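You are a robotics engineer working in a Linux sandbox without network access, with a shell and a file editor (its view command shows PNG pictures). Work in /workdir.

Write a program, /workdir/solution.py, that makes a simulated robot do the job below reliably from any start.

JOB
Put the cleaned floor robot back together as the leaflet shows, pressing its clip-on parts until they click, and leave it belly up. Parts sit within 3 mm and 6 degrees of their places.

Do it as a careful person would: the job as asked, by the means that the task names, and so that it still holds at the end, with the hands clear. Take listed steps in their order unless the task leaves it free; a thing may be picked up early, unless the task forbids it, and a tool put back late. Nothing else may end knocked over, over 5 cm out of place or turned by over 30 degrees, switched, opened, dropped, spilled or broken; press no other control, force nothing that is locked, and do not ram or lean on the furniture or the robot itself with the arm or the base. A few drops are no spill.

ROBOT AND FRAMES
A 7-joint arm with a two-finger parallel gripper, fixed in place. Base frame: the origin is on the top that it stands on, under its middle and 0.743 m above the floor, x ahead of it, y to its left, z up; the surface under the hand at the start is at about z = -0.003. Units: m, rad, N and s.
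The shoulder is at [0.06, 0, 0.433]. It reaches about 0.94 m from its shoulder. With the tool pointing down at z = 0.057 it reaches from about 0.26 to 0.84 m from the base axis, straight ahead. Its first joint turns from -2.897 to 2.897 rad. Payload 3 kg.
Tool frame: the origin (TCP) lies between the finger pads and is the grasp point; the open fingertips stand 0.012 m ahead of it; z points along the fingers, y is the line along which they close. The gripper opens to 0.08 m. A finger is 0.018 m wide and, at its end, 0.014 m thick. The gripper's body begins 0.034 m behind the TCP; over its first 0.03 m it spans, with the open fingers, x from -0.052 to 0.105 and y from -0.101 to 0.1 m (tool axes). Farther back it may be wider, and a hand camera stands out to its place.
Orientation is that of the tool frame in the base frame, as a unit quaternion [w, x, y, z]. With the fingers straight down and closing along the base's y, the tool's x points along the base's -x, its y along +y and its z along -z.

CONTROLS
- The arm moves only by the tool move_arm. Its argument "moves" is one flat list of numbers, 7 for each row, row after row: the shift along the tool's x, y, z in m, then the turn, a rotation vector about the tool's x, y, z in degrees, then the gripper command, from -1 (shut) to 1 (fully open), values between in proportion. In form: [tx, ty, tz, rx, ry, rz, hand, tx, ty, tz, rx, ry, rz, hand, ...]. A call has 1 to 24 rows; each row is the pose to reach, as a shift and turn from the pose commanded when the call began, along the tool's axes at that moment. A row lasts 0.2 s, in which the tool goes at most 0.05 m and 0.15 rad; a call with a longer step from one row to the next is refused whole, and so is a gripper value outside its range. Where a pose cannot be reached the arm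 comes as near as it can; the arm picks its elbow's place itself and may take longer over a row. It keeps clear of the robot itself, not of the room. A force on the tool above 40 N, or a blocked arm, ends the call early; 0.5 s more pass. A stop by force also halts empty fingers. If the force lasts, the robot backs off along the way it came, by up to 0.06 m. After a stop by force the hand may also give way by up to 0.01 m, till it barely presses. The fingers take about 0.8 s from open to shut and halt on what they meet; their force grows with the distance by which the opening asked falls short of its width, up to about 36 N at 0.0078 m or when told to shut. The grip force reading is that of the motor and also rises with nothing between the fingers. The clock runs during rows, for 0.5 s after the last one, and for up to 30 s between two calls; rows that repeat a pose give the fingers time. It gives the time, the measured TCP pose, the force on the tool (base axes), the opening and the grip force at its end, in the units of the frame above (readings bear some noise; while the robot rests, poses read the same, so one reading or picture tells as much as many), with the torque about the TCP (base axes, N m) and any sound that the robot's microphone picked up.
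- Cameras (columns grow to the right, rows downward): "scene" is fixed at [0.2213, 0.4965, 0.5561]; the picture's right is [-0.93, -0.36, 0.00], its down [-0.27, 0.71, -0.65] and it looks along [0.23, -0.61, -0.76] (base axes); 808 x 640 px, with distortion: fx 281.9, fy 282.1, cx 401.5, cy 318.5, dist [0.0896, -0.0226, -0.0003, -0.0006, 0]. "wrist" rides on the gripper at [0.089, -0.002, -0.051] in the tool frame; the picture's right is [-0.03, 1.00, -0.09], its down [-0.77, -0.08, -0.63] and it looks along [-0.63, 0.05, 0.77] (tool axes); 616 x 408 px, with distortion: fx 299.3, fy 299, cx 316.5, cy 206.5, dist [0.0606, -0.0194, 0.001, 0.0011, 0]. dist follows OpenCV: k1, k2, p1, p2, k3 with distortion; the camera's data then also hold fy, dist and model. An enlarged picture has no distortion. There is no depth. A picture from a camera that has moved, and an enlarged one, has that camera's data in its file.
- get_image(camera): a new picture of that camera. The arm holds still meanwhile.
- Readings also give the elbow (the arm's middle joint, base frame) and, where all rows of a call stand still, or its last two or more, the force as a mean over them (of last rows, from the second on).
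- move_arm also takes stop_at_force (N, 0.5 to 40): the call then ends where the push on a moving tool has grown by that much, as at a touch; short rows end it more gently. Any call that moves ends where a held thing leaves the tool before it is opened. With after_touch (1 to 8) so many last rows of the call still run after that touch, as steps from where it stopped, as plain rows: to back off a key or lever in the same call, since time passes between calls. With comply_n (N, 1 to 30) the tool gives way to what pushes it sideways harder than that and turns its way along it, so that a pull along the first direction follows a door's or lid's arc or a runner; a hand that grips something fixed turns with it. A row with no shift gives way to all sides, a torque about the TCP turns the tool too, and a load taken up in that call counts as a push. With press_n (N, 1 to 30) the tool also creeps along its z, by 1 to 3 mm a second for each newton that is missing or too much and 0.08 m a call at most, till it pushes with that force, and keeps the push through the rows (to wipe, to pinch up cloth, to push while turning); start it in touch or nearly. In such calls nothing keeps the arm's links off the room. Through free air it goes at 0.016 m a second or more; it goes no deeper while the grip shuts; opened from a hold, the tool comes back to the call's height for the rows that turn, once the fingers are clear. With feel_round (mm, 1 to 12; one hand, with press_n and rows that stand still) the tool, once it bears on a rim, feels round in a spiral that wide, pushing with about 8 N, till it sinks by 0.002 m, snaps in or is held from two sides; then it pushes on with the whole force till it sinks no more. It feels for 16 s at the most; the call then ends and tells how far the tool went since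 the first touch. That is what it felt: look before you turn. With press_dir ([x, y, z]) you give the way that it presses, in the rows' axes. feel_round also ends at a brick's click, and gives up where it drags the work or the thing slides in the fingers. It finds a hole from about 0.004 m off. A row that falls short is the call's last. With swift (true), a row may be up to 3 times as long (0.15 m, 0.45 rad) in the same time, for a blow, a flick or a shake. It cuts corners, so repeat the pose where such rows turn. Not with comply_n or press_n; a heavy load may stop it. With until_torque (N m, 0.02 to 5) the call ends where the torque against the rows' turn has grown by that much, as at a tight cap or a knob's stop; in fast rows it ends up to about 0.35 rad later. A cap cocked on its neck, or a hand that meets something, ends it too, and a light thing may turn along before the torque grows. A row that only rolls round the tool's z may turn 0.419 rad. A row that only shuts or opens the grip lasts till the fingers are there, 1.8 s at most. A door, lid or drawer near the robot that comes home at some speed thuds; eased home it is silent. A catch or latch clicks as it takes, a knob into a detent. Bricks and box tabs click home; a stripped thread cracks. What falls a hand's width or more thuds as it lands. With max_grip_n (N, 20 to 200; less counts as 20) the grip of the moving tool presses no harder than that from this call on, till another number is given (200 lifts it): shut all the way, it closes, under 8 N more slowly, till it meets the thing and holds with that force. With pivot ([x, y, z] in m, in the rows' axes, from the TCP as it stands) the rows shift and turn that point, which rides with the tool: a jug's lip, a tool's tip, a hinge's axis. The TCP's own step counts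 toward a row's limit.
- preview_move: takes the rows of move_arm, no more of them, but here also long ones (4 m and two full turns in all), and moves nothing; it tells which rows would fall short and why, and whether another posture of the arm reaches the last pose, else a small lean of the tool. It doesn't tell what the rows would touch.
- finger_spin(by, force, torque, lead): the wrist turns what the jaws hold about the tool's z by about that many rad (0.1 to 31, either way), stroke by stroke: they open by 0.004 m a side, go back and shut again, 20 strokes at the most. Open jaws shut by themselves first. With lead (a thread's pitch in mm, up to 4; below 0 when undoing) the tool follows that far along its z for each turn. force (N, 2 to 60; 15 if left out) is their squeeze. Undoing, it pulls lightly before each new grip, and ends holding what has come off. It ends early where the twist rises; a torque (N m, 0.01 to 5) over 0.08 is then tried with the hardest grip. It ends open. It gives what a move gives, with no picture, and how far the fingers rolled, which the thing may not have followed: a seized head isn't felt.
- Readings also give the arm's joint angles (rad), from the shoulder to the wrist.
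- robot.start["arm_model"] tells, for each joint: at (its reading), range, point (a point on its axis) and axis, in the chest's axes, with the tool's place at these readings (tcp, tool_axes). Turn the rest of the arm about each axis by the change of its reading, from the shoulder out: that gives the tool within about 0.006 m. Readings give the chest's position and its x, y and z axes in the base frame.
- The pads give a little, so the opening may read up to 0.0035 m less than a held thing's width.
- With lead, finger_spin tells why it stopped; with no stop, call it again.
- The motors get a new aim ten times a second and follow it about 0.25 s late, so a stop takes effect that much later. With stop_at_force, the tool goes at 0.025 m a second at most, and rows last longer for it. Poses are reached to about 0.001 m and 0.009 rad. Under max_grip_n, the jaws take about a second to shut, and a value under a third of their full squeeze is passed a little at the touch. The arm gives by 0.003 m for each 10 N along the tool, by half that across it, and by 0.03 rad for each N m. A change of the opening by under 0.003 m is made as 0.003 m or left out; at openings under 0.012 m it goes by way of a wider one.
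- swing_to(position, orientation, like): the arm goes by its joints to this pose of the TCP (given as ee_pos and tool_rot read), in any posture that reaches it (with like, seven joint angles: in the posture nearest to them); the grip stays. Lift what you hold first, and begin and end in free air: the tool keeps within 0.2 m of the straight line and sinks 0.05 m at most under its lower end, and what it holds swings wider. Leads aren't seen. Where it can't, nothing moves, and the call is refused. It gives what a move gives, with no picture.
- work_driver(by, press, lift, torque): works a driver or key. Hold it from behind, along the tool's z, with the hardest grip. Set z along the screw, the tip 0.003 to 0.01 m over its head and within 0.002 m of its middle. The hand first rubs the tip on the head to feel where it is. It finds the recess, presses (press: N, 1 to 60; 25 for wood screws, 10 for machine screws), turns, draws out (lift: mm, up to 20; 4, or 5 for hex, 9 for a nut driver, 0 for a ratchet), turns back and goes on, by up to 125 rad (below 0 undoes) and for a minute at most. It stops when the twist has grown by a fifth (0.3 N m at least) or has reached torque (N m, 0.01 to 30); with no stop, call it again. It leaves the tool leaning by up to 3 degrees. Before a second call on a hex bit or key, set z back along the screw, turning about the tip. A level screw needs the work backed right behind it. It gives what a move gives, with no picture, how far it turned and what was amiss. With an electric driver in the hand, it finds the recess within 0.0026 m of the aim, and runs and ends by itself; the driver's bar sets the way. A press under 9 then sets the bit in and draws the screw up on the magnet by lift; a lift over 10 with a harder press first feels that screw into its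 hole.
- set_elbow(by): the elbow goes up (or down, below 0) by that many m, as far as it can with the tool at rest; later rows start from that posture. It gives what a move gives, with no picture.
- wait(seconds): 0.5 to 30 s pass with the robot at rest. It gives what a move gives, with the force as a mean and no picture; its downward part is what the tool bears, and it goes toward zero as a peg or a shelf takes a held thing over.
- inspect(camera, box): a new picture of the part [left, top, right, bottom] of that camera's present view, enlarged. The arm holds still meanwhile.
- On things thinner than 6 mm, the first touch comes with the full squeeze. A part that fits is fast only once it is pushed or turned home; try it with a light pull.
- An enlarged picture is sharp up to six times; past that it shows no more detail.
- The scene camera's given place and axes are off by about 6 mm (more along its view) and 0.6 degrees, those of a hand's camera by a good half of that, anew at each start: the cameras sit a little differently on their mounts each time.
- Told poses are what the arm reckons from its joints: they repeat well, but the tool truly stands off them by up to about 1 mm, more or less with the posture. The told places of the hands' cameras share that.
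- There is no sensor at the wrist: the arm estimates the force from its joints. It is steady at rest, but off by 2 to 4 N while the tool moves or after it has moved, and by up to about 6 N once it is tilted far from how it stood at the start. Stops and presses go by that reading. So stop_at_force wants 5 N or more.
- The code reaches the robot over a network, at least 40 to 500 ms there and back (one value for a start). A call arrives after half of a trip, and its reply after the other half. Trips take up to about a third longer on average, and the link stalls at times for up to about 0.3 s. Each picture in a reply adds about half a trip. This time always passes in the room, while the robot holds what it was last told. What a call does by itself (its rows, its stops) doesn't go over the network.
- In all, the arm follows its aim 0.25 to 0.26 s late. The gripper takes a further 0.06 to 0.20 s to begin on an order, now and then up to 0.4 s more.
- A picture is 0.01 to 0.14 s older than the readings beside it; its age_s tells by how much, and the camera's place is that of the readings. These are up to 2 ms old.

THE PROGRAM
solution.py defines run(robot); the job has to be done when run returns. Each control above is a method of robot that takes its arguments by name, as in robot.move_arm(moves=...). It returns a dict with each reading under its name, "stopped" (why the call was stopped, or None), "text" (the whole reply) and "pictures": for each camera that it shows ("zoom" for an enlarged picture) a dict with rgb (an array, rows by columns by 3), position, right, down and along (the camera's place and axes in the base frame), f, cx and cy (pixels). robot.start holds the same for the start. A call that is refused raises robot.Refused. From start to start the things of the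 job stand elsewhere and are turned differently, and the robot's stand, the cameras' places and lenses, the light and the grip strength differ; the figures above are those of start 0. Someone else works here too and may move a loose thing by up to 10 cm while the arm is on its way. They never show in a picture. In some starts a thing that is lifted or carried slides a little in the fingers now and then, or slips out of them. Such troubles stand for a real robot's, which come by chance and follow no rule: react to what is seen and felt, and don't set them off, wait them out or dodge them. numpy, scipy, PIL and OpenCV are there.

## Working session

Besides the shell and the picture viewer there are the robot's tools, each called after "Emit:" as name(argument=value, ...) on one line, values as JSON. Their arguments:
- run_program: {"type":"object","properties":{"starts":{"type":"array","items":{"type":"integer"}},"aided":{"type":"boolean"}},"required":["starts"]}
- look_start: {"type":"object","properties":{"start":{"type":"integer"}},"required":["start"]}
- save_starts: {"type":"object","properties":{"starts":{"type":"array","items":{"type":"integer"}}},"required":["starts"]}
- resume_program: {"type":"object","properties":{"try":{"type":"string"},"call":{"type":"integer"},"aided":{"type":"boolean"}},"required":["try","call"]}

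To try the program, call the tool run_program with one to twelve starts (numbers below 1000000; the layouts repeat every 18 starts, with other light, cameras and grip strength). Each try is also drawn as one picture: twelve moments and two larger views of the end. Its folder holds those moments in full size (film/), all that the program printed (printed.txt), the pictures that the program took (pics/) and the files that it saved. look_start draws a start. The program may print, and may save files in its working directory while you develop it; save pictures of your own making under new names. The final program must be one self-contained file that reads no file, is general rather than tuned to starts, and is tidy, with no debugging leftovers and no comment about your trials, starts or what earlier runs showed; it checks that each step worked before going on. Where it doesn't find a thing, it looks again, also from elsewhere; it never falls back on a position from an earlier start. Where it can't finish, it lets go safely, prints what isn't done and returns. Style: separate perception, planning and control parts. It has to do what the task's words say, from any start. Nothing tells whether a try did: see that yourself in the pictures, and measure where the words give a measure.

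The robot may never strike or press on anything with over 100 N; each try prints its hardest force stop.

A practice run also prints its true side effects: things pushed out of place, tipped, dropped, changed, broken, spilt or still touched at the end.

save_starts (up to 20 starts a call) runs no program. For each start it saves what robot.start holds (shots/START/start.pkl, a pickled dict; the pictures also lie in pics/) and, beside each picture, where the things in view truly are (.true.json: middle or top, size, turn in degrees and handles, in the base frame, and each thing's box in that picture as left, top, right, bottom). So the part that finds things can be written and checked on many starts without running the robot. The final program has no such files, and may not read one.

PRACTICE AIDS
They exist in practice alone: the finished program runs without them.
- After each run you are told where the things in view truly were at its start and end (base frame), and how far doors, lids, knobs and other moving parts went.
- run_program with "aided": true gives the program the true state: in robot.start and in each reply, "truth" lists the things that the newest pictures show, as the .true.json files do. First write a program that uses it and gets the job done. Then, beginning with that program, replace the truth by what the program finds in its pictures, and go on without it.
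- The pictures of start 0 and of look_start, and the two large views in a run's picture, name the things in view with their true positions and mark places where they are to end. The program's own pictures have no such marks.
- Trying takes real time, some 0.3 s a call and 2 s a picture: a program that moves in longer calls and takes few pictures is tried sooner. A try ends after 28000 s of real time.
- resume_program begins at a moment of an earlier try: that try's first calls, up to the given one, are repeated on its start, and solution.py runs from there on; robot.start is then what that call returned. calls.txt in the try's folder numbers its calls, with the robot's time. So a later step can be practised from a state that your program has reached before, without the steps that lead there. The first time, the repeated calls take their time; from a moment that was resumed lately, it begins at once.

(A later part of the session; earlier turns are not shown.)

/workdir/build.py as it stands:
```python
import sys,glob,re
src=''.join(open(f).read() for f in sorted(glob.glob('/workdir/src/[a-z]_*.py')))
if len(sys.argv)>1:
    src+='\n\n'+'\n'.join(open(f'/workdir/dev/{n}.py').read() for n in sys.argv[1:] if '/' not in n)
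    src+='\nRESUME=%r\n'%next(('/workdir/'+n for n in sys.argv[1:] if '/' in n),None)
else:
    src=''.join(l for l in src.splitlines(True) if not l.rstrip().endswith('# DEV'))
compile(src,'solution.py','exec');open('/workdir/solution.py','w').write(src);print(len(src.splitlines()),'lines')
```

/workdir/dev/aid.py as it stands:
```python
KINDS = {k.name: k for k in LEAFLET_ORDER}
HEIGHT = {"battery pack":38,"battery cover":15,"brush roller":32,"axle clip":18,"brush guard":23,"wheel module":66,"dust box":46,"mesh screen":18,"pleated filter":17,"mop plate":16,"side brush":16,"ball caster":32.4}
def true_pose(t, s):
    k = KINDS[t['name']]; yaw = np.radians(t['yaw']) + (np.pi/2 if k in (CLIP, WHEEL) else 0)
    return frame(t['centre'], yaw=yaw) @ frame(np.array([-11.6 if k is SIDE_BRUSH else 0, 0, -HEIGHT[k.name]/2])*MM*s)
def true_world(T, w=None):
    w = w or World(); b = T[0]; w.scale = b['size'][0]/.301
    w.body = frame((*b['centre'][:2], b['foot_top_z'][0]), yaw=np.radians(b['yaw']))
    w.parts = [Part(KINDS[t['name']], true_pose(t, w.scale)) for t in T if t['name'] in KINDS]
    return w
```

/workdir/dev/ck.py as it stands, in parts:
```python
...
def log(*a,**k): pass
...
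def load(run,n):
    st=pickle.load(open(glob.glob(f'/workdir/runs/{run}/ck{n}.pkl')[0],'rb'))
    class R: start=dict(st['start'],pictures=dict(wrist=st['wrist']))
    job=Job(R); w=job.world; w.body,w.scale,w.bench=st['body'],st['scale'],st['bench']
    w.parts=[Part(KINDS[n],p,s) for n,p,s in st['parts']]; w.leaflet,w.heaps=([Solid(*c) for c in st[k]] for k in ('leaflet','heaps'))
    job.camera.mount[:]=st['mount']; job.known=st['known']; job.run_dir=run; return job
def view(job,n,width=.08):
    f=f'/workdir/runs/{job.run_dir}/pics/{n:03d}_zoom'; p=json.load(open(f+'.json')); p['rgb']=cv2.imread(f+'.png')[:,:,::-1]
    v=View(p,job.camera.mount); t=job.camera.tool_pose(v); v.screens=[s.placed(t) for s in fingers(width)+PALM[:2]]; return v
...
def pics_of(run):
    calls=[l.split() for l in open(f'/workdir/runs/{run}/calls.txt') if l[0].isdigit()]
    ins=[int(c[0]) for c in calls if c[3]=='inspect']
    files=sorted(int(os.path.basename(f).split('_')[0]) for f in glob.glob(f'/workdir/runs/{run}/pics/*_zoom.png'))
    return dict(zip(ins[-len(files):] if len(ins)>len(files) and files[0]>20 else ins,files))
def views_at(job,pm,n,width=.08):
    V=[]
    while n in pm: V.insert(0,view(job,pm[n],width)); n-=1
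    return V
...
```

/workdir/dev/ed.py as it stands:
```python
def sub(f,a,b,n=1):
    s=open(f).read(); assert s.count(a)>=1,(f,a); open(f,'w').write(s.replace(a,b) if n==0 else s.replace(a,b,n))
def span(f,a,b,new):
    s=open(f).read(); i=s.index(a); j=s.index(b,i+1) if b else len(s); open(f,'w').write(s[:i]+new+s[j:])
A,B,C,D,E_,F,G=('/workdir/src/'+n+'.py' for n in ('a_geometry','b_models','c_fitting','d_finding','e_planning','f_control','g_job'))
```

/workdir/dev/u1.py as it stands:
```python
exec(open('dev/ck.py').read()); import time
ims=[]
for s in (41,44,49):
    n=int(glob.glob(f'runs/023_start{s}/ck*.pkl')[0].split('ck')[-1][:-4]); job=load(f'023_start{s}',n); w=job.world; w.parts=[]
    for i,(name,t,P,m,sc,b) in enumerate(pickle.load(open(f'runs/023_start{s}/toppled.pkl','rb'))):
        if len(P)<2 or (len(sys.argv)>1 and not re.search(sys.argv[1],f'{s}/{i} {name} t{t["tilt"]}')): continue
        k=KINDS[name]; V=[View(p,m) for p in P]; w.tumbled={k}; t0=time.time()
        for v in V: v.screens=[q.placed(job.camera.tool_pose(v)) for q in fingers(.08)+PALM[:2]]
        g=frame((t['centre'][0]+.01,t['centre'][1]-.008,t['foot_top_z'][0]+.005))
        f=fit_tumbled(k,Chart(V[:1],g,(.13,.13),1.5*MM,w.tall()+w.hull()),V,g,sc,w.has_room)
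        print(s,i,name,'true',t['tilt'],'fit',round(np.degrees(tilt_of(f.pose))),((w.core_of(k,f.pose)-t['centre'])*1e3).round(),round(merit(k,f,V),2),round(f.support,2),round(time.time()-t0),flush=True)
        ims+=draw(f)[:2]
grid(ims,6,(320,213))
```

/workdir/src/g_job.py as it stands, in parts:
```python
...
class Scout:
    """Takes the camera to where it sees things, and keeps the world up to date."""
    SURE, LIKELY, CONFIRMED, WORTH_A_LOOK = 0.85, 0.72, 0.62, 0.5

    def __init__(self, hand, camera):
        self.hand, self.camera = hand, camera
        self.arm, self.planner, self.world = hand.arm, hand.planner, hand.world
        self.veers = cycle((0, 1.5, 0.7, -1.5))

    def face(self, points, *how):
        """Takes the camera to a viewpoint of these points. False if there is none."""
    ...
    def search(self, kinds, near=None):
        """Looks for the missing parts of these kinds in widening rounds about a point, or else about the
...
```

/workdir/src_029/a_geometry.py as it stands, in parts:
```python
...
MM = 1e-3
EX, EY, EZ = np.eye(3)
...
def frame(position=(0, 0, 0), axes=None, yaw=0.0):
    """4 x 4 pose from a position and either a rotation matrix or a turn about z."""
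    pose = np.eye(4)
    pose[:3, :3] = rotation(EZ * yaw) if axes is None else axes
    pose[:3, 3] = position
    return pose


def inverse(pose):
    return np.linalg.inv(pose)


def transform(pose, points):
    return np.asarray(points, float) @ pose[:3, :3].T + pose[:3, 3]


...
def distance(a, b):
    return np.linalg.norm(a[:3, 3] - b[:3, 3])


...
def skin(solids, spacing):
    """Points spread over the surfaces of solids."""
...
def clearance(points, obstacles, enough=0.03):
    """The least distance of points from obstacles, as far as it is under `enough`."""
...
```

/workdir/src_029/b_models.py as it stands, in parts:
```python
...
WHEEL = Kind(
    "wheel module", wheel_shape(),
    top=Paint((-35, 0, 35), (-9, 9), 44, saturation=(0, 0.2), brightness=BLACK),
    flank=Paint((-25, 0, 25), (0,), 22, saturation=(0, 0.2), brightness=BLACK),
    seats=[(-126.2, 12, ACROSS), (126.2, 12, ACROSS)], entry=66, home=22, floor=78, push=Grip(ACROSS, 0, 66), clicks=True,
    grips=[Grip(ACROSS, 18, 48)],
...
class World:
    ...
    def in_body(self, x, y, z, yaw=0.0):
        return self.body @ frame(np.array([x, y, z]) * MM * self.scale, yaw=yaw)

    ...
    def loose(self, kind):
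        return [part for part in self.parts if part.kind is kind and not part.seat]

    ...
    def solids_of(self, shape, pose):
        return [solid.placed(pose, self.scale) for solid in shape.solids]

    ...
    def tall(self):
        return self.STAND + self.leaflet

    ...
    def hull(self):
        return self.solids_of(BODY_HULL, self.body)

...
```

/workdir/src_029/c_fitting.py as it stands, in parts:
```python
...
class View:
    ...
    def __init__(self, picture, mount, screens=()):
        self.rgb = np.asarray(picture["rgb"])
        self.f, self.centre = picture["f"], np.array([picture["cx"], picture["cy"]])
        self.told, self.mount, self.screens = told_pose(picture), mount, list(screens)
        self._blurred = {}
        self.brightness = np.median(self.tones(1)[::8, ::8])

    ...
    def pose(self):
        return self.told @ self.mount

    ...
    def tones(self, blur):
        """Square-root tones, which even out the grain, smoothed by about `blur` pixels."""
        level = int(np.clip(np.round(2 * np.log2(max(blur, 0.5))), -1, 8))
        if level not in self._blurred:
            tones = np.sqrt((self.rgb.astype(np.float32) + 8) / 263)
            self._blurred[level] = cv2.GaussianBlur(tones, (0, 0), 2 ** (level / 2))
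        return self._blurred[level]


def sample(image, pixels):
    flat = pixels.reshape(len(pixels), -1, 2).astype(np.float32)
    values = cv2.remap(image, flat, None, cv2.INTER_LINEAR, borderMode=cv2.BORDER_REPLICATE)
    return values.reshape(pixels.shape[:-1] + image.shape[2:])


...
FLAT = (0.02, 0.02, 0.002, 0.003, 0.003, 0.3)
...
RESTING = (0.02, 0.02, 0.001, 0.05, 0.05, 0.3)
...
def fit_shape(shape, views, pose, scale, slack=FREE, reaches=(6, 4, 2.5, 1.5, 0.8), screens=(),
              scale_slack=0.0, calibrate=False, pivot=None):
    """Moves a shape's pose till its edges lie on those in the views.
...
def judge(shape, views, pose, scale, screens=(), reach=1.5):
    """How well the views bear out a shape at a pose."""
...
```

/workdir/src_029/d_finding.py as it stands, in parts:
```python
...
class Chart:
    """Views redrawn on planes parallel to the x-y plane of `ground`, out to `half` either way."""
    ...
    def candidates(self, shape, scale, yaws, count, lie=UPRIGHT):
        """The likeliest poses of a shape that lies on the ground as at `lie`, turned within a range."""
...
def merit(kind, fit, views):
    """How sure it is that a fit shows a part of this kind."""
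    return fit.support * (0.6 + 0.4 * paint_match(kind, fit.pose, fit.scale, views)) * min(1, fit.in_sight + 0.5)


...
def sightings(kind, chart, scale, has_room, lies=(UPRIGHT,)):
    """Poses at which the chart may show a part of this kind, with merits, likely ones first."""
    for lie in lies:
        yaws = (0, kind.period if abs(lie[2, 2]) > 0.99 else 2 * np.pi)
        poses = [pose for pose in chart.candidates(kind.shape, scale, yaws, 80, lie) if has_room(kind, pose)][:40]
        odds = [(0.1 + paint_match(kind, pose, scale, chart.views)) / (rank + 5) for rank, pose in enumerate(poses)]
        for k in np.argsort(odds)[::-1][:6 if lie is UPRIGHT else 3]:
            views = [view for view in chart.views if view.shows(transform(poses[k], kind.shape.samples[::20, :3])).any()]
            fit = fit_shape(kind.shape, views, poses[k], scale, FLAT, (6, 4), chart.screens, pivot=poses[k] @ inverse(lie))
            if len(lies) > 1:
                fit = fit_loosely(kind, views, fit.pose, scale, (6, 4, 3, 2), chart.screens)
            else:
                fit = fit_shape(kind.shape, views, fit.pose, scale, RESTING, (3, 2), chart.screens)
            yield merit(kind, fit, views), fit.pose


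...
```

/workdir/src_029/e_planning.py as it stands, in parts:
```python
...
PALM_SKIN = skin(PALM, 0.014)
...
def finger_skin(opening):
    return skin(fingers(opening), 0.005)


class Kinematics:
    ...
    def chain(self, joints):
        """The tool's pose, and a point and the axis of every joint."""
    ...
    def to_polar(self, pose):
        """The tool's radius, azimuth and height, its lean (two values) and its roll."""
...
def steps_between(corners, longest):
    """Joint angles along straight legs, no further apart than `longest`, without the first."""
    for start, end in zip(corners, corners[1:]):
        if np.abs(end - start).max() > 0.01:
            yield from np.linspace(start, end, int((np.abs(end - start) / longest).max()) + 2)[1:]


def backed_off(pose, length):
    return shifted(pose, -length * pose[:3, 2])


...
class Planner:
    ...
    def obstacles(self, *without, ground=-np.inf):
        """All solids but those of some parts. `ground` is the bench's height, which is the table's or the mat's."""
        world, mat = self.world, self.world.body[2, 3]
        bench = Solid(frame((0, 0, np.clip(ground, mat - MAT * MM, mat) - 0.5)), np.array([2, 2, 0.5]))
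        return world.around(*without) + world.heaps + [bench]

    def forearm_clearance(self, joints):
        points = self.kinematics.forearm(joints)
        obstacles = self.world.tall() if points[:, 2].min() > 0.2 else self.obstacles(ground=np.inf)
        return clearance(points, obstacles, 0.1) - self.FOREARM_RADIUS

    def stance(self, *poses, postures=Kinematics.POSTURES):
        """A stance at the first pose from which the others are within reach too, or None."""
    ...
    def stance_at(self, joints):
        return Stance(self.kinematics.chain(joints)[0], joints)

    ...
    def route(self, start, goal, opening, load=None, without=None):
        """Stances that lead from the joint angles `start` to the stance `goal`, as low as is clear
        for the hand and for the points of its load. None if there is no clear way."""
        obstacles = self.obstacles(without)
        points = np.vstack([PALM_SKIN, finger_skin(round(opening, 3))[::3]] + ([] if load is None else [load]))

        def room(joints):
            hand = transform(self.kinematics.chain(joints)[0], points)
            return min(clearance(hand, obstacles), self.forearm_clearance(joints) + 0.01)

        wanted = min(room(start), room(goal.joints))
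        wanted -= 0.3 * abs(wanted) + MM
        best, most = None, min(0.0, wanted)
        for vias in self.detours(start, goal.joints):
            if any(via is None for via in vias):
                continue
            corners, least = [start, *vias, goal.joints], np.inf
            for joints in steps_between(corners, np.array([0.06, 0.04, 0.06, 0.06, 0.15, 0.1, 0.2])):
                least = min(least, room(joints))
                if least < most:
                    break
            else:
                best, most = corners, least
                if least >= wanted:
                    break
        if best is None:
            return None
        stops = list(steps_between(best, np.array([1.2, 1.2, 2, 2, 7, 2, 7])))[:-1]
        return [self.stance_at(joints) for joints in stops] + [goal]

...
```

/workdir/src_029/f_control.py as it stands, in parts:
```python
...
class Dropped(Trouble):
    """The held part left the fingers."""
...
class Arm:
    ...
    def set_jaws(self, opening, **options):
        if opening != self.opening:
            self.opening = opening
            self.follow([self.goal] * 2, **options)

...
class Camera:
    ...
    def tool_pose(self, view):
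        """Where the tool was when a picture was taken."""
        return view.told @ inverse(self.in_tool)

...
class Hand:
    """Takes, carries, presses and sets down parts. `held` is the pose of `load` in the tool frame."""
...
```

View /workdir/v.png

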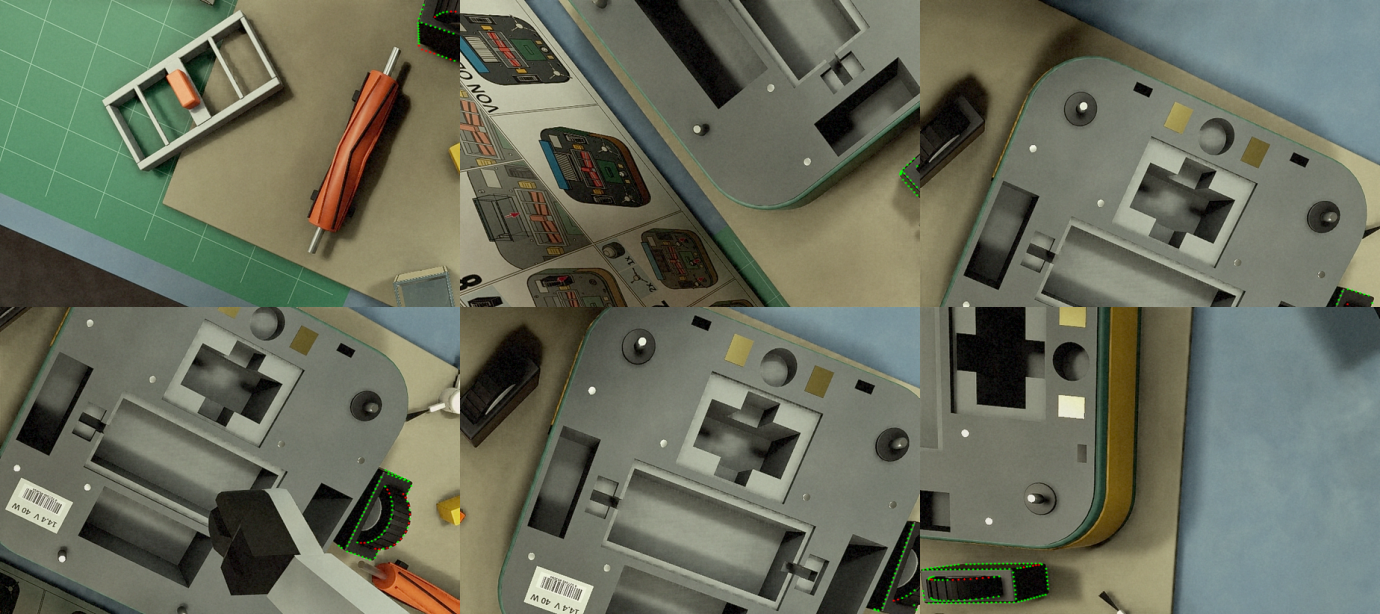

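```bash
cd /workdir && python3 - <<'EOF'
import re,glob,numpy as np
T=[];F=[]
for f in glob.glob('runs/02[5-9]_*/log.txt'):
    for l in open(f):
        m=re.search(r'examined ([a-z ]+) (\S+) (\S+) (\S+) \{(\S+) (\S+) (\S+)\|',l)
        if m:
            d=np.hypot(float(m[5]),float(m[6])); (T if d<12 else F).append((float(m[2]),m[1],f[5:16],l.split()[0]))
print(len(T)); print([t for t in sorted(T)[:14]]); print(len(F)); print([t for t in sorted(F,reverse=True) if .55<t[0]<.85])
EOF
cat > dev/s2.py <<'EOF'
exec(open('dev/ck.py').read()); import time
rng=np.random.default_rng(0); R={}
for run in sys.argv[2:]:
    pm=pics_of(run); L=open(f'runs/{run}/log.txt').read().split('\n'); at=lambda s:[int(l.split()[0]) for l in L if s in l][0]
    job=load(run,at('checkpoint')); w=job.world
    for n in sorted(pm):
        if at('calibrated')<n<=at('checkpoint') and n+1 not in pm and len(V:=views_at(job,pm,n))==4:
            c=np.mean([u.pose[:3,3]+u.pose[:3,2]*.4 for u in V],0)+rng.normal(size=3)*.01
            ch=Chart(V,frame((*c[:2],w.in_body(0,0,-3)[2,3])),(.3,.3),screens=w.tall()+w.hull())
            for t in job.known:
                if t['name'] in KINDS and re.search(sys.argv[1],t['name']):
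                    k=KINDS[t['name']]; tp=true_pose(t,w.scale)
                    if np.linalg.norm(tp[:2,3]-c[:2])>.25 or judge(k.shape,V,tp,w.scale,ch.screens).in_sight<.7: continue
                    P=[p for p in ch.candidates(k.shape,w.scale,(0,k.period),40) if distance(p,tp)<.025][:2]
                    out=[]
                    for reaches in ((6,4),(9,6,4),(14,9,6,4),None):
                        best=0
                        for p in P:
                            if reaches: f=fit_shape(k.shape,V,p,w.scale,FLAT,reaches,ch.screens)
                            else: f=max((fit_shape(k.shape,V,p@frame(d*MM*EY),w.scale,FLAT,(6,4),ch.screens) for d in (0,7,-7)),key=lambda f:f.support)
                            f=fit_shape(k.shape,V,f.pose,w.scale,RESTING,(3,2),ch.screens); best=max(best,merit(k,f,V))
                        out.append(best)
                    R.setdefault(k.name,[]).append(out)
for k,v in R.items(): v=np.array(v); print(k,len(v),'none',(v[:,0]==0).sum(),'>.7',(v>.7).mean(0),'>.85',(v>.85).mean(0))
EOF
(timeout 550 python3 dev/s2.py 'wheel|roller|dust|batt|cast' 029_start{55,57,62,72,77} > /tmp/a.txt &); timeout 550 python3 dev/s2.py 'wheel|roller|dust|batt|cast' 029_start{78,79,81,83,88,89} 028_start12; sleep 5; cat /tmp/a.txt
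```

```text
815
[(0.352, 'side brush', '025_start10', '482'), (0.49, 'wheel module', '028_start57', '553'), (0.548, 'side brush', '027_start13', '866'), (0.585, 'pleated filter', '025_start16', '304'), (0.601, 'mesh screen', '025_start8/', '316'), (0.616, 'brush roller', '025_start2/', '857'), (0.618, 'brush roller', '025_start2/', '1170'), (0.622, 'brush roller', '025_start2/', '508'), (0.626, 'brush roller', '025_start2/', '1462'), (0.626, 'brush roller', '025_start2/', '900'), (0.627, 'brush roller', '025_start2/', '442'), (0.628, 'brush roller', '025_start2/', '1101'), (0.629, 'brush roller', '025_start2/', '1426'), (0.63, 'brush roller', '025_start2/', '1186')]
91
[(0.773, 'mop plate', '028_start62', '771'), (0.771, 'pleated filter', '028_start12', '399'), (0.741, 'wheel module', '028_start57', '352'), (0.728, 'wheel module', '028_start57', '367'), (0.619, 'wheel module', '029_start12', '123'), (0.575, 'mop plate', '028_start62', '530'), (0.566, 'mesh screen', '025_start8/', '1089'), (0.562, 'ball caster', '025_start17', '93'), (0.56, 'mesh screen', '025_start8/', '1343'), (0.551, 'mesh screen', '025_start8/', '891')]
battery pack 24 none 0 >.7 [0.792 0.792 0.792 0.792] >.85 [0.708 0.708 0.708 0.708]
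battery cover 13 none 0 >.7 [1. 1. 1. 1.] >.85 [1. 1. 1. 1.]
wheel module 44 none 0 >.7 [0.932 0.955 0.955 1.   ] >.85 [0.795 0.795 0.795 0.864]
brush roller 17 none 0 >.7 [0.941 0.941 1.    0.941] >.85 [0.471 0.706 0.706 0.529]
dust box 12 none 0 >.7 [0.917 0.917 0.917 0.917] >.85 [0.667 0.667 0.667 0.667]
ball caster 15 none 0 >.7 [0.933 0.933 0.933 0.933] >.85 [0.467 0.467 0.467 0.467]
brush roller 17 none 0 >.7 [0.941 1.    1.    1.   ] >.85 [0.706 0.706 0.647 0.706]
dust box 10 none 0 >.7 [1. 1. 1. 1.] >.85 [0.7 0.7 0.8 0.7]
wheel module 31 none 0 >.7 [1. 1. 1. 1.] >.85 [0.903 0.903 0.903 0.903]
ball caster 14 none 0 >.7 [0.929 1.    0.929 0.929] >.85 [0.286 0.286 0.286 0.286]
battery pack 11 none 0 >.7 [1. 1. 1. 1.] >.85 [0.909 0.909 0.909 0.909]
battery cover 8 none 0 >.7 [1. 1. 1. 1.] >.85 [1. 1. 1. 1.]
```

```bash
cd /workdir && python3 - <<'EOF'
import re,glob,numpy as np
T=[];F=[]
for f in glob.glob('runs/02[6-9]_*/log.txt'):
    for l in open(f):
        m=re.search(r'examined ([a-z ]+) (\S+) (\S+) (\S+) \{(\S+) (\S+) (\S+)\|',l)
        if m:
            d=np.hypot(float(m[5]),float(m[6])); (T if d<12 else F).append((float(m[2]),m[1],f[5:16],l.split()[0]))
print(len(T)); print([t for t in sorted(T)[:12]])
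EOF
for s in 55 57 62 72 77 78 79 81 83 88 89; do echo "== $s"; ./lg 029_start$s 'TROUBLE|moved|refus|force|felt|rest ' 150; done
```

```text
518
[(0.49, 'wheel module', '028_start57', '553'), (0.548, 'side brush', '027_start13', '866'), (0.702, 'brush roller', '028_start56', '180'), (0.716, 'brush roller', '029_start88', '86'), (0.718, 'brush roller', '028_start56', '91'), (0.727, 'wheel module', '028_start57', '337'), (0.727, 'wheel module', '029_start88', '280'), (0.739, 'brush roller', '029_start88', '154'), (0.757, 'brush roller', '026_start10', '149'), (0.77, 'wheel module', '028_start57', '778'), (0.771, 'wheel module', '028_start57', '898'), (0.772, 'pleated filter', '028_start68', '392')]
== 55
211 305:   ~ moved battery pack [1 0 -18] 0 
281 461:   ~ moved brush roller [-1 -2 -2] 0 
304 501:   ~ moved brush roller [0 0 -16] 0 
428 721:   ~ moved wheel module [-1 0 -6] 0 
430 724:   ~ moved wheel module [0 0 -3] 0 
431 726:   ~ moved wheel module [0 0 -3] 0 
461 776:   ~ moved wheel module [0 0 -4] 0 
462 778:   ~ moved wheel module [0 0 -3] 0 
464 781:   ~ moved wheel module [0 0 -4] 0 
488 823:   ~ moved dust box [1 0 -17] 0 
514 869:   ~ moved mesh screen [0 0 -19] 0 
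654 1121:   refusal it found no way there; nothing moved 
654 1121: refused [0.237 0.529 0.009 2.26 -0.021 0.356 -0.269] [-0.4 0.389 0.28 2.58 2.61 -0.188 0.0301] 
655 1123:   refusal it found no way there; nothing moved 
655 1123: refused [-0.086 0.457 0.147 2.43 1.26 0.084 -0.094] [-0.4 0.389 0.28 2.58 2.61 -0.188 0.0301] 
== 57
91 155:   ~ moved battery pack [0 1 -18] -1 
137 226:   ~ moved brush roller [1 -1 -14] -1 
158 266:   ~ moved axle clip [-16 0 0] 0 
174 292:   ~ moved axle clip [8 0 0] 0 
282 482:   ~ moved wheel module [0 0 -6] 0 
284 485:   ~ moved wheel module [0 0 -4] 0 
315 530:   ~ moved wheel module [-1 0 -7] 0 
316 532:   ~ moved wheel module [0 0 -4] 0 
317 534:   ~ moved wheel module [0 0 -3] 0 
357 603:   ~ moved dust box [0 0 -16] 0 
382 647:   ~ moved mesh screen [0 0 -18] 0 
402 680: TROUBLE pleated filter it slipped out of the fingers 
== 62
92 148:   refusal it found no way there; nothing moved 
92 148: refused [-0.672 0.387 -0.342 2.57 -2.59 -0.237 0.763] [0.0987 0.359 0.289 2.62 2.62 -0.198 -0.744] 
92 148:   refusal it found no way there; nothing moved 
92 148: refused [-0.672 0.387 -0.342 2.57 -2.59 -0.237 0.763] [-0.287 0.373 -0.0264 2.6 0.0161 -0.218 0.00928] 
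94 154:   refusal it found no way there; nothing moved 
94 154: refused [-0.202 0.38 -0.185 2.58 -0.349 -0.218 0.328] [0.0987 0.359 0.289 2.62 2.62 -0.198 -0.744] 
106 175:   ~ moved battery pack [0 0 -14] 0 
119 202: TROUBLE battery cover it slipped out of the fingers 
194 374:   ~ moved brush roller [0 0 -15] 0 
295 555:   ~ moved wheel module [0 -1 -4] 0 
297 559:   ~ moved wheel module [0 0 -4] 0 
328 607:   ~ moved wheel module [0 0 -4] 0 
329 608:   ~ moved wheel module [0 0 -3] 0 
330 610:   ~ moved wheel module [0 0 -3] 0 
331 612:   ~ moved wheel module [0 0 -3] 0 
354 654:   ~ moved dust box [0 0 -16] 0 
378 701:   ~ moved mesh screen [-2 0 -19] 1 
420 779: TROUBLE mop plate it slipped out of the fingers 
494 984:   refusal it found no way there; nothing moved 
494 984: refused [1.03 0.311 -0.009 2.71 0.033 0.12 0.387] [0.534 0.381 0.279 2.59 2.62 -0.214 0.732] 
495 987:   refusal it found no way there; nothing moved 
495 987: refused [0.77 0.344 0.14 2.66 1.25 -0.047 0.627] [0.534 0.381 0.279 2.59 2.62 -0.214 0.732] 
519 1031:   refusal it found no way there; nothing moved 
519 1031: refused [-0.691 0.567 0.002 2.73 0.017 -0.145 -0.079] [-0.197 0.319 0.172 2.71 2.63 -0.135 -0.105] 
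545 1080:   refusal it found no way there; nothing moved 
545 1080: refused [0.731 0.192 0.168 2.8 1.37 -0.012 -0.234] [0.0904 0.206 0.373 2.79 2.7 -0.187 0.284] 
== 72
85 171:   refusal it found no way there; nothing moved 
85 171: refused [-1.33 0.267 0 2.83 0.023 0.044 0.19] [-0.27 0.339 0.229 2.68 2.62 -0.16 -0.872] 
97 195:   ~ moved battery pack [0 0 -18] 0 
113 232:   refusal it found no way there; nothing moved 
113 232: refused [-0.178 0.344 -0.014 2.79 0.061 0.012 1.55] [-0.192 0.392 0.15 2.66 2.62 -0.112 -0.865] 
144 290:   ~ moved brush roller [0 0 -15] 0 
245 494:   ~ moved wheel module [-1 0 -5] 0 
246 496:   ~ moved wheel module [0 -1 -4] 0 
247 498:   ~ moved wheel module [0 0 -3] 0 
277 554:   ~ moved wheel module [0 0 -6] 0 
278 556:   ~ moved wheel module [0 0 -3] 0 
279 558:   ~ moved wheel module [-1 0 -3] 0 
303 608:   ~ moved dust box [-1 -1 -16] 0 
328 658:   ~ moved mesh screen [0 0 -19] 0 
406 820:   refusal it found no way there; nothing moved 
406 820: refused [0.295 0.278 -0.021 2.81 0.063 0.058 1.85] [0.105 0.321 0.294 2.71 2.61 -0.125 -0.419] 
429 872:   refusal it found no way there; nothing moved 
429 872: refused [-0.991 0.586 -0.003 2.6 0.065 -0.045 1.16] [-0.633 0.309 0.137 2.73 2.63 -0.0938 0.767] 
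454 933:   refusal it found no way there; nothing moved 
454 933: refused [0.679 0.218 0.01 2.74 -0.017 0.187 -1.5] [-0.344 0.178 0.336 2.85 2.69 -0.145 0.125] 
== 77
93 138:   refusal it found no way there; nothing moved 
93 138: refused [0.44 0.3 0.003 2.8 0.033 0.042 -2.92] [0.354 0.393 0.232 2.59 2.62 -0.19 0.895] 
94 142:   refusal it found no way there; nothing moved 
94 142: refused [0.374 0.347 0.14 2.7 1.28 -0.084 -0.977] [0.354 0.393 0.232 2.59 2.62 -0.19 0.895] 
106 161:   ~ moved battery pack [0 0 -3] 0 
108 165:   ~ moved battery pack [0 0 -3] 0 
109 166:   ~ moved battery pack [0 0 -3] 0 
110 168:   ~ moved battery pack [0 0 -3] 0 
111 170:   ~ moved battery pack [0 0 -3] 0 
112 171:   ~ moved battery pack [0 0 -3] 0 
158 246:   ~ moved brush roller [0 0 -14] 0 
259 427:   ~ moved wheel module [0 -1 -6] 0 
260 429:   ~ moved wheel module [-1 0 -4] 0 
261 431:   ~ moved wheel module [1 0 -3] 0 
275 457:   refusal it found no way there; nothing moved 
275 457: refused [-0.304 0.536 0.23 2.47 2.47 -0.187 0.337] [0.0374 0.163 -0.0103 2.88 -0.00424 0.0957 -0.163] 
275 457:   refusal it found no way there; nothing moved 
275 457: refused [-0.304 0.536 0.23 2.47 2.47 -0.187 0.337] [-0.133 0.349 0.11 2.67 1.23 -0.0457 0.0872] 
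291 484:   ~ moved wheel module [0 0 -4] 0 
292 485:   ~ moved wheel module [-1 0 -3] 0 
293 487:   ~ moved wheel module [0 0 -3] 0 
294 489:   ~ moved wheel module [0 0 -3] 0 
308 515: TROUBLE dust box it slipped out of the fingers 
358 646:   ~ moved dust box [-1 0 -16] 0 
384 695:   ~ moved mesh screen [0 0 -13] 0 
465 845:   refusal it found no way there; nothing moved 
465 845: refused [1.22 0.312 0.007 2.76 -0.017 0.073 -1.49] [0.624 0.415 0.328 2.55 2.6 -0.211 -0.304] 
466 848:   refusal it found no way there; nothing moved 
466 848: refused [0.878 0.363 0.202 2.67 1.23 -0.08 -0.852] [0.624 0.415 0.328 2.55 2.6 -0.211 -0.304] 
515 940:   refusal it found no way there; nothing moved 
515 940: refused [1.25 0.672 0.002 1.88 -0.005 0.597 -0.585] [0.29 0.246 0.368 2.76 2.66 -0.185 0.905] 
== 78
106 140:   ~ moved battery pack [0 0 -20] 1 
156 220:   ~ moved brush roller [0 0 -15] 0 
258 393:   ~ moved wheel module [0 0 -4] 0 
259 395:   ~ moved wheel module [0 0 -3] 0 
260 397:   ~ moved wheel module [-1 0 -3] 0 
261 398:   ~ moved wheel module [1 0 -3] 0 
276 422:   refusal it found no way there; nothing moved 
276 422: refused [0.688 0.25 0.007 2.7 0.016 0.195 0.653] [-0.469 0.406 0.431 2.46 2.62 -0.346 0.495] 
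277 425:   refusal it found no way there; nothing moved 
277 425: refused [0.087 0.33 0.241 2.58 1.3 -0.082 0.585] [-0.469 0.406 0.431 2.46 2.62 -0.346 0.495] 
292 448:   ~ moved wheel module [0 0 -4] 0 
293 450:   ~ moved wheel module [1 0 -4] 0 
294 451:   ~ moved wheel module [0 0 -3] 0 
313 484: TROUBLE dust box it slipped out of the fingers 
367 620:   ~ moved dust box [1 0 -15] 0 
393 660:   ~ moved mesh screen [1 0 -19] 1 
478 808:   refusal it found no way there; nothing moved 
478 808: refused [-0.691 0.59 0.019 2.73 0.07 -0.18 0.321] [0.0142 0.319 0.076 2.78 2.64 -0.0694 0.133] 
503 856:   refusal it found no way there; nothing moved 
503 856: refused [0.92 0.38 -0.007 2.6 0.024 0.164 0.728] [0.562 0.43 0.292 2.54 2.6 -0.239 0.908] 
504 859:   refusal it found no way there; nothing moved 
504 859: refused [0.731 0.405 0.155 2.57 1.29 -0.047 0.841] [0.562 0.43 0.292 2.54 2.6 -0.239 0.908] 
529 902:   refusal it found no way there; nothing moved 
529 902: refused [0.949 0.407 0.037 2.4 -0.04 0.339 -1.09] [0.27 0.223 0.328 2.81 2.67 -0.155 0.59] 
== 79
118 215:   ~ moved battery pack [-1 0 -19] 0 
134 249:   refusal it found no way there; nothing moved 
134 249: refused [-0.424 0.408 0.105 2.7 1.28 -0.15 -0.942] [0.26 0.489 0.242 2.48 2.59 -0.213 -0.452] 
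167 308:   ~ moved brush roller [0 0 -15] 0 
276 522:   refusal it found no way there; nothing moved 
276 522: refused [-0.379 0.541 0.211 2.48 2.46 -0.175 0.524] [-0.0815 0.17 0.023 2.88 0.00871 0.0751 0.0409] 
276 522:   refusal it found no way there; nothing moved 
276 522: refused [-0.379 0.541 0.211 2.48 2.46 -0.175 0.524] [-0.23 0.356 0.117 2.68 1.24 -0.0499 0.282] 
292 551:   ~ moved wheel module [0 -1 -3] 0 
293 553:   ~ moved wheel module [0 0 -3] 0 
294 555:   ~ moved wheel module [0 0 -3] 0 
295 557:   ~ moved wheel module [0 0 -3] 0 
323 606:   ~ moved wheel module [0 0 -4] 0 
324 608:   ~ moved wheel module [0 0 -3] 0 
325 610:   ~ moved wheel module [0 0 -3] 0 
326 612:   ~ moved wheel module [0 0 -3] 0 
349 657:   ~ moved dust box [0 0 -16] 0 
365 690:   ~ moved mesh screen [13 -10 0] 0 
374 704:   ~ moved mesh screen [0 0 -20] 0 
490 936:   refusal it found no way there; nothing moved 
490 936: refused [-0.002 0.311 0.014 2.79 -0.103 0.037 -3.32] [0.0521 0.346 0.157 2.7 2.62 -0.1 0.307] 
491 940:   refusal it found no way there; nothing moved 
491 940: refused [0.021 0.325 0.086 2.75 1.22 -0.033 -1.48] [0.0521 0.346 0.157 2.7 2.62 -0.1 0.307] 
516 992:   refusal it found no way there; nothing moved 
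516 992: refused [0.789 0.456 -0.019 2.3 0.024 0.386 -1.26] [0.274 0.31 0.351 2.65 2.65 -0.242 0.0814] 
517 995:   refusal it found no way there; nothing moved 
517 995: refused [0.525 0.382 0.175 2.48 1.35 0.066 -0.613] [0.274 0.31 0.351 2.65 2.65 -0.242 0.0814] 
== 81
100 166:   ~ moved floor robot body [-5 -3 0] 1 
100 166:   ~ moved mesh screen [-4 -20 0] -17 
100 166:   ~ moved wheel module [-13 -41 0] 6 
107 176: TROUBLE battery pack it slipped out of the fingers 
143 269:   ~ moved battery pack [-59 -3 0] 1 
144 269: TROUBLE battery pack it has moved 
169 324:   refusal it found no way there; nothing moved 
169 324: refused [-1.37 0.304 0.119 2.79 2.6 -0.058 0.524] [-0.646 0.337 -0.0172 2.7 -0.00563 0.104 0.908] 
183 344:   ~ moved battery pack [0 0 -14] 0 
230 417:   ~ moved brush roller [0 1 -14] 0 
360 639:   ~ moved wheel module [-1 0 -8] 0 
361 641:   ~ moved wheel module [0 0 -3] 0 
362 642:   ~ moved wheel module [0 0 -3] 0 
392 687:   ~ moved wheel module [0 0 -7] 0 
393 688:   ~ moved wheel module [0 0 -3] 0 
394 690:   ~ moved wheel module [0 0 -3] 0 
435 761:   ~ moved dust box [0 -1 -16] 1 
460 801:   ~ moved mesh screen [0 0 -19] 1 
513 920: TROUBLE pleated filter it slipped out of the fingers 
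640 1191:   refusal it found no way there; nothing moved 
640 1191: refused [-1.91 0.583 -0.014 2.88 -0.021 -0.325 -1.18] [-0.944 0.439 0.284 2.5 2.61 -0.243 0.87] 
641 1195:   refusal it found no way there; nothing moved 
641 1195: refused [-1.41 0.508 0.117 2.7 1.24 -0.279 -0.11] [-0.944 0.439 0.284 2.5 2.61 -0.243 0.87] 
== 83
84 151:   refusal it found no way there; nothing moved 
84 151: refused [0.286 0.29 0.024 2.8 -0.129 0.051 -2.74] [0.23 0.387 0.264 2.6 2.62 -0.205 0.958] 
85 155:   refusal it found no way there; nothing moved 
85 155: refused [0.293 0.339 0.112 2.7 1.27 -0.068 -0.913] [0.23 0.387 0.264 2.6 2.62 -0.205 0.958] 
99 178:   ~ moved battery pack [-1 0 -18] 0 
115 211:   refusal it found no way there; nothing moved 
115 211: refused [-0.473 0.4 0.117 2.67 1.27 -0.065 -1.06] [0.29 0.43 0.203 2.59 2.61 -0.159 -0.598] 
147 261:   ~ moved brush roller [0 -1 -14] 0 
161 290:   ~ moved side brush [-4 1 6] 2 
162 292:   ~ moved side brush [-8 -1 -3] -2 
163 294:   ~ moved side brush [1 0 -3] 0 
268 494:   ~ moved wheel module [0 0 -6] 0 
269 496:   ~ moved wheel module [0 0 -3] 0 
270 497:   ~ moved wheel module [0 0 -3] 0 
271 499:   ~ moved wheel module [0 1 -3] 0 
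271 499:   > heard: snap | stopped in row 5: the force on the tool passed its limit at 44 N (the readings are from after the stop) 
300 550:   ~ moved wheel module [0 -1 -6] 0 
301 552:   ~ moved wheel module [0 0 -3] 0 
302 554:   ~ moved wheel module [0 0 -3] 0 
327 596:   ~ moved dust box [0 0 -16] 0 
352 640:   ~ moved mesh screen [0 0 -14] 1 
394 721: TROUBLE mop plate it slipped out of the fingers 
483 966:   refusal it found no way there; nothing moved 
483 966: refused [1.1 0.298 0.002 2.78 -0.024 0.058 0.007] [0.543 0.411 0.327 2.55 2.6 -0.209 -0.227] 
484 969:   refusal it found no way there; nothing moved 
484 969: refused [0.799 0.349 0.178 2.68 1.21 -0.079 -0.045] [0.543 0.411 0.327 2.55 2.6 -0.209 -0.227] 
509 1016:   refusal it found no way there; nothing moved 
509 1016: refused [1.07 0.335 0.037 2.53 -0.051 0.281 -0.628] [0.258 0.228 0.342 2.78 2.67 -0.178 0.47] 
510 1019:   refusal it found no way there; nothing moved 
510 1019: refused [0.635 0.284 0.218 2.65 1.31 0.044 -0.089] [0.258 0.228 0.342 2.78 2.67 -0.178 0.47] 
== 88
100 181:   ~ moved battery pack [8 1 1] 0 
114 203:   ~ moved battery pack [0 0 -15] 0 
172 310:   ~ moved brush roller [0 0 -14] -1 
272 485:   ~ moved wheel module [-1 0 -6] 0 
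273 487:   ~ moved wheel module [1 0 -3] 0 
274 488:   ~ moved wheel module [0 0 -3] 0 
304 537:   ~ moved wheel module [-1 0 -6] 0 
305 538:   ~ moved wheel module [0 0 -3] 0 
306 540:   ~ moved wheel module [0 0 -3] 0 
331 581:   ~ moved dust box [0 -1 -16] 0 
416 732:   ~ moved dust box [-1 -3 0] -1 
416 732:   ~ moved mesh screen [-2 -3 0] -1 
416 732:   ~ moved pleated filter [-2 -3 0] -1 
416 732:   ~ moved axle clip [-2 -2 0] -1 
416 732:   ~ moved wheel module [-3 -2 0] -1 
468 829:   refusal it found no way there; nothing moved 
468 829: refused [0.979 0.33 0.002 2.74 0.044 0.07 1.94] [0.567 0.383 0.274 2.62 2.6 -0.147 -0.281] 
== 89
108 160:   ~ moved battery pack [0 0 -19] 0 
159 250:   ~ moved brush roller [0 0 -15] 0 
209 333:   ~ moved side brush [-37 -39 0] 7 
284 465:   ~ moved wheel module [0 0 -5] 0 
285 466:   ~ moved wheel module [0 0 -3] 0 
286 468:   ~ moved wheel module [0 0 -3] 0 
287 470:   ~ moved wheel module [-1 0 -3] 0 
316 515:   ~ moved wheel module [0 0 -3] 0 
317 517:   ~ moved wheel module [0 0 -4] 0 
318 518:   ~ moved wheel module [0 0 -3] 0 
319 520:   ~ moved wheel module [0 0 -3] 0 
344 563:   ~ moved dust box [-1 0 -16] 0 
369 603:   ~ moved mesh screen [0 1 -20] 0 
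455 762:   refusal it found no way there; nothing moved 
455 762: refused [-0.991 0.367 0.311 2.63 2.57 -0.192 0.077] [-0.312 0.376 0.156 2.58 1.32 0.0309 0.312] 
481 817:   refusal it found no way there; nothing moved 
481 817: refused [-0.005 0.279 0.01 2.8 -0.113 0.061 -3.31] [-0.156 0.365 0.315 2.62 2.6 -0.171 -0.148] 
482 820:   refusal it found no way there; nothing moved 
482 820: refused [-0.115 0.321 0.197 2.71 1.24 -0.068 -1.74] [-0.156 0.365 0.315 2.62 2.6 -0.171 -0.148] 
```

```bash
cd /workdir && cat > lgr <<'EOF'
#!/bin/bash
# lgr run from to
/workdir/lg $1 . ${4:-170} | awk -v a=$2 -v b=$3 '$1>=a && $1<=b' | grep -v -E 'refus'
EOF
chmod +x lgr; ./lgr 029_start81 78 150; sed -n 92,102p runs/029_start81/calls.txt; echo; ./lgr 029_start88 405 420; echo; ./lgr 029_start89 203 215; echo; ./lgr 029_start83 152 164
```

```text
79 94: examined axle clip 0.917 0.917 1 {0 1.4 -0.1|-0 t0}  #1
79 94: doubtful mop plate 0.839 {1.0 0.3 -1.0|-1 t6} 
82 101: examined mop plate 0.914 0.914 1 {1.3 0.2 0.1|0 t0}  #2
82 101: doubtful dust box 0.558 {359.8 -176.2 3.2|-69 t6} 
94 130: examined dust box 0.402 0.426 1 {375.2 -191.5 2.6|-73 t0}  #3
94 130: doubtful dust box 0.554 {2.1 -0.9 -1.9|0 t5} 
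96 142: examined dust box 0.98 0.98 1 {1.8 -1.4 -0.5|0 t6}  #4
96 142: surveyed 15 0 
96 142: ---- checkpoint 
99 153: examined battery pack 0.97 0.97 1 {0.4 1.4 -1.4|-0 t0}  #5
99 153: grasp battery pack 0.739 0.484 True 0.0719 0.08 
100 166:   ~ moved floor robot body [-5 -3 0] 1 
100 166:   ~ moved mesh screen [-4 -20 0] -17 
100 166:   ~ moved wheel module [-13 -41 0] 6 
101 166: confirm 0.793 0.785 1 {-0.5 1.5 -1.8|-0 t0}  #6
104 172: gripped 0.0719 0.0719 [1 0.5 0.8] 
106 174: in hand 0.999 0.909 <0.6 -0.1 -1.0|-0.1 0.4 0> {-1.7 1.3 -0.4|-0 t0}  #7
107 176:   > stopped: the held thing left the tool 
107 176: TROUBLE battery pack it slipped out of the fingers 
115 186: relocated 0.867 <5.5 3.1 -0.1|-0.1 0 0.3>  #8
115 186: ---- checkpoint 
120 188: doubtful battery pack 0.991 {-1.4 2.2 -0.9|0 t5} 
131 224: examined battery pack 0.776 0.776 1 {-1.9 1.8 -0.4|0 t1}  #9
142 257: examined battery pack 0.818 0.818 1 {-1.6 1.6 -0.7|0 t1}  #10
142 257: grasp battery pack 0.867 0.611 True 0.0719 0.08 
143 269:   ~ moved battery pack [-59 -3 0] 1 
144 269: confirm 0.746 0.405 1 {55.3 -14.9 -0.7|-1 t0}  #11
144 269: TROUBLE battery pack it has moved 
150 281: relocated 0.873 <0 -0.1 -0.2|0 0 0>  #12
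150 281: ---- checkpoint 
92 126.3 s inspect
93 129.8 s swing_to
94 129.8 s inspect
95 141.9 s swing_to
96 142.0 s inspect
97 150.8 s swing_to
98 153.4 s swing_to
99 153.5 s inspect
100 165.8 s swing_to
101 165.9 s inspect
102 168.9 s move_arm

409 711: in hand 0.97 0.287 <0.1 0 -0.2|0 -0.2 -0.1> {0.1 0.8 1.6|0 t0}  #63
409 711: body 0.998 0.043 <-0.5 0 -0.2|0 0 -0.1> 2  #64
411 716:   at 70.94 for 69 [-0.5 -0.8 2.5] 
413 718:   bears [-2.1 -2.7 11.5] [1.01 -0.195 4.34] 
414 720:   bears [-3.8 -0.4 18.8] [1.31 -0.235 7.24] 
415 722:   > stopped in row 5: touch 
415 722:   at 68.39 for 66 [-0.4 0.7 4] 
416 732:   ~ moved dust box [-1 -3 0] -1 
416 732:   ~ moved mesh screen [-2 -3 0] -1 
416 732:   ~ moved pleated filter [-2 -3 0] -1 
416 732:   ~ moved axle clip [-2 -2 0] -1 
416 732:   ~ moved wheel module [-3 -2 0] -1 
416 732:   > the tool went since the first touch: [-0.003, -0.0031, 0.0005] | stopped in row 5: it sank and bears again, or is held from two sides 
418 735:   bears [0.2 -1.4 7.4] [0.7 0.1 2.1] 
419 737:   bears [-0.2 0.3 13] [1.02 0.24 5.1] 
420 738:   bears [-3 0.5 21.3] [1.42 0.24 8] 

203 321: in hand 0.983 0.67 <-0.3 0.3 0.2|-0.1 0.8 0.1> {-0.5 -0.6 0.4|-0 t1}  #29
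206 328:   > stopped in row 5: touch 
206 328: set down <-0.3 0.3 0|0 0 0.1> [-0.4 0.4 1.7] 
208 330: ---- checkpoint 
209 333:   ~ moved side brush [-37 -39 0] 7 
211 334: examined axle clip 0.92 0.92 1 {-0.1 0 0.2|0 t0}  #30
211 334: grasp axle clip 0.00958 0 True 0.0299 0.046 
213 339: confirm 0.958 0.997 1 {-0.1 0 0.3|0 t0}  #31

152 270:   > stopped in row 5: touch 
152 270: pushed brush roller 0.0277 [-0.1 -0.1 1.3] 
153 271: SEATED brush roller 0 {-0.5 0.3 0.7|-0 t0} 
153 271: ---- checkpoint 
156 276: examined axle clip 0.952 0.952 1 {-0.6 0.1 0.1|1 t0}  #20
156 276: grasp axle clip 0.103 0 True 0.0293 0.045 
158 284: confirm 0.964 0.977 1 {-0.5 0 0.4|1 t0}  #21
161 290:   ~ moved side brush [-4 1 6] 2 
162 292:   ~ moved side brush [-8 -1 -3] -2 
162 292: gripped 0.0283 0.0293 [0.6 -0.1 1] 
163 294:   ~ moved side brush [1 0 -3] 0 
164 294: in hand 0.969 0.758 <-0.1 0 0.5|0.1 0.3 -0.1> {0.5 -0.1 0.6|-0 t0}  #22
```

```bash
cd /workdir && cat > dev/k1.py <<'EOF'
exec(open('dev/ck.py').read())
run='029_start81'; pm=pics_of(run); job=load(run,96); w=job.world; P=job.planner; K=P.kinematics
a,b=(job.camera.tool_pose(view(job,pm[n])) for n in (99,101))
print(K.to_polar(a),K.to_polar(b)); sa=P.stance(a); sb=P.stance(b,backed_off(b,-.045)); print(sa.joints,sb.joints)
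R=P.route(sa.joints,sb,.08); print([r.joints for r in R])
wheel=min(w.loose(WHEEL),key=lambda p:p.pose[0,3]); W=w.solids_of(WHEEL.shape,wheel.pose)
for s in np.linspace(0,1,11):
    q=sa.joints+(sb.joints-sa.joints)*s; T,pts,_=K.chain(q); H=transform(T,np.vstack([PALM_SKIN,finger_skin(.08)]))
    print(round(s,1),T[:3,3],T[:3,2],'low',H[:,2].min().round(3),'wheel',round(clearance(H,W,.2),3),'all',round(clearance(H,P.obstacles(),.2),3),round(P.forearm_clearance(q),3))
EOF
python3 dev/k1.py; ls runs/029_start81/film | head -20
```

```text
[ 0.235 -1.269  0.158  0.19   0.196 -0.693] [ 0.217 -1.206  0.082  0.002  0.004  3.084]
[-1.378  0.397 -0.142  2.548 -2.718 -0.476 -3.1  ] [-0.988  0.481 -0.022  2.688  2.644  0.028  0.754]
[array([-0.988,  0.481, -0.022,  2.688,  2.644,  0.028,  0.754])]
0.0 [ 0.13  -0.225  0.158] [ 0.121  0.24  -0.963] low 0.143 wheel 0.099 all 0.07 0.035
0.1 [ 0.212 -0.267  0.155] [ 0.28   0.104 -0.954] low 0.14 wheel 0.08 all 0.075 0.035
0.2 [ 0.26  -0.327  0.156] [ 0.336 -0.063 -0.94 ] low 0.135 wheel 0.091 all 0.069 0.035
0.3 [ 0.269 -0.389  0.155] [ 0.296 -0.207 -0.932] low 0.127 wheel 0.097 all 0.063 0.035
0.4 [ 0.244 -0.434  0.149] [ 0.192 -0.291 -0.937] low 0.118 wheel 0.089 all 0.056 0.035
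0.5 [ 0.2   -0.449  0.138] [ 0.07  -0.298 -0.952] low 0.11 wheel 0.082 all 0.051 0.035
0.6 [ 0.152 -0.432  0.125] [-0.029 -0.239 -0.97 ] low 0.102 wheel 0.076 all 0.054 0.035
0.7 [ 0.115 -0.387  0.111] [-0.079 -0.147 -0.986] low 0.095 wheel 0.072 all 0.07 0.035
0.8 [ 0.099 -0.324  0.098] [-0.076 -0.057 -0.995] low 0.085 wheel 0.072 all 0.068 0.035
0.9 [ 0.108 -0.259  0.089] [-0.039 -0.003 -0.999] low 0.076 wheel 0.068 all 0.034 0.035
1.0 [ 0.138 -0.203  0.082] [ 0.001  0.005 -1.   ] low 0.07 wheel 0.064 all 0.032 0.035
00_0s.png
01_48s.png
02_92s.png
03_130s.png
04_208s.png
05_301s.png
06_412s.png
07_572s.png
08_791s.png
09_925s.png
10_1102s.png
11_1263s.png
```

```bash
cd /workdir && cat > /tmp/e.py <<'EOF'
exec(open('/workdir/dev/ed.py').read())
sub(C,"        self._blurred = {}\n","")
span(C,"        level = int(np.clip(np.round(2","\n\ndef sample",'''        return self._smoothed(int(np.clip(np.round(2 * np.log2(max(blur, 0.5))), -1, 8)))

    @lru_cache(maxsize=48)
    def _smoothed(self, level):
        tones = cv2.LUT(self.rgb, np.sqrt(np.arange(8, 264, dtype=np.float32) / 263))
        return cv2.GaussianBlur(tones, (0, 0), 2 ** (level / 2))
''')
sub(C,'np.asarray(picture["rgb"])','np.ascontiguousarray(picture["rgb"], np.uint8)')
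sub(D,"FLAT, (6, 4), chart.screens","FLAT, (9, 6, 4), chart.screens")
sub(G,"0.85, 0.72, 0.62, 0.5","0.85, 0.72, 0.66, 0.5")
sub(E_,"np.array([1.2, 1.2, 2, 2, 7, 2, 7])","np.array([1.1, 1.1, 2, 1.5, 3, 2, 7])")
EOF
python3 /tmp/e.py; cat > dev/dropper.py <<'EOF'
_travel = Hand.travel; _RNG = []
def _dropping(hand, stance):
    if not _RNG and hand.load: _RNG.append(np.random.default_rng(int(abs(hand.world.body[0, 3]) * 1e7)))
    if hand.load and stance is not None and _RNG[0].random() < (0.1 if hand.load.kind in hand.world.tumbled else 0.4):
        load = skin(hand.world.solids_of(hand.load.kind.shape, hand.held), 0.012)
        route = hand.planner.route(hand.arm.joints, stance, hand.arm.width, load, hand.load)
        if route:
            path = list(steps_between([hand.arm.joints] + [r.joints for r in route], np.array([.05, .05, .05, .05, .2, .1, .4])))
            if len(path) > 3:
                k = _RNG[0].integers(len(path) // 5, len(path)); _travel(hand, hand.planner.stance_at(path[k]))
                log('DROPPING', hand.load.kind.name, k / len(path), inverse(hand.world.body) @ hand.arm.pose @ hand.held)
                hand.arm.set_jaws(min(hand.arm.width + .02, .08)); raise Dropped('let go on purpose')
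    _travel(hand, stance)
Hand.travel = _dropping
_run2 = run
def run(robot):
    _run2(robot); log('memory', __import__('resource').getrusage(0).ru_maxrss / 1e3)
EOF
timeout 300 python3 dev/u1.py '^41/[0-4] '; python3 build.py aid devlog dropper; rm -rf src_030; cp -r src src_030
```

```text
41 0 axle clip true 90 fit 90 [-0. -1.  2.] 0.97 0.97 6
41 1 battery pack true 86 fit 85 [-0. -0.  1.] 0.93 0.93 7
41 2 ball caster true 91 fit 92 [-0.  0.  2.] 0.95 0.95 6
41 3 side brush true 180 fit 180 [-1. 11.  1.] 0.92 0.92 9
41 4 wheel module true 90 fit 89 [-0. -1.  1.] 0.94 0.94 9
2374 lines
```

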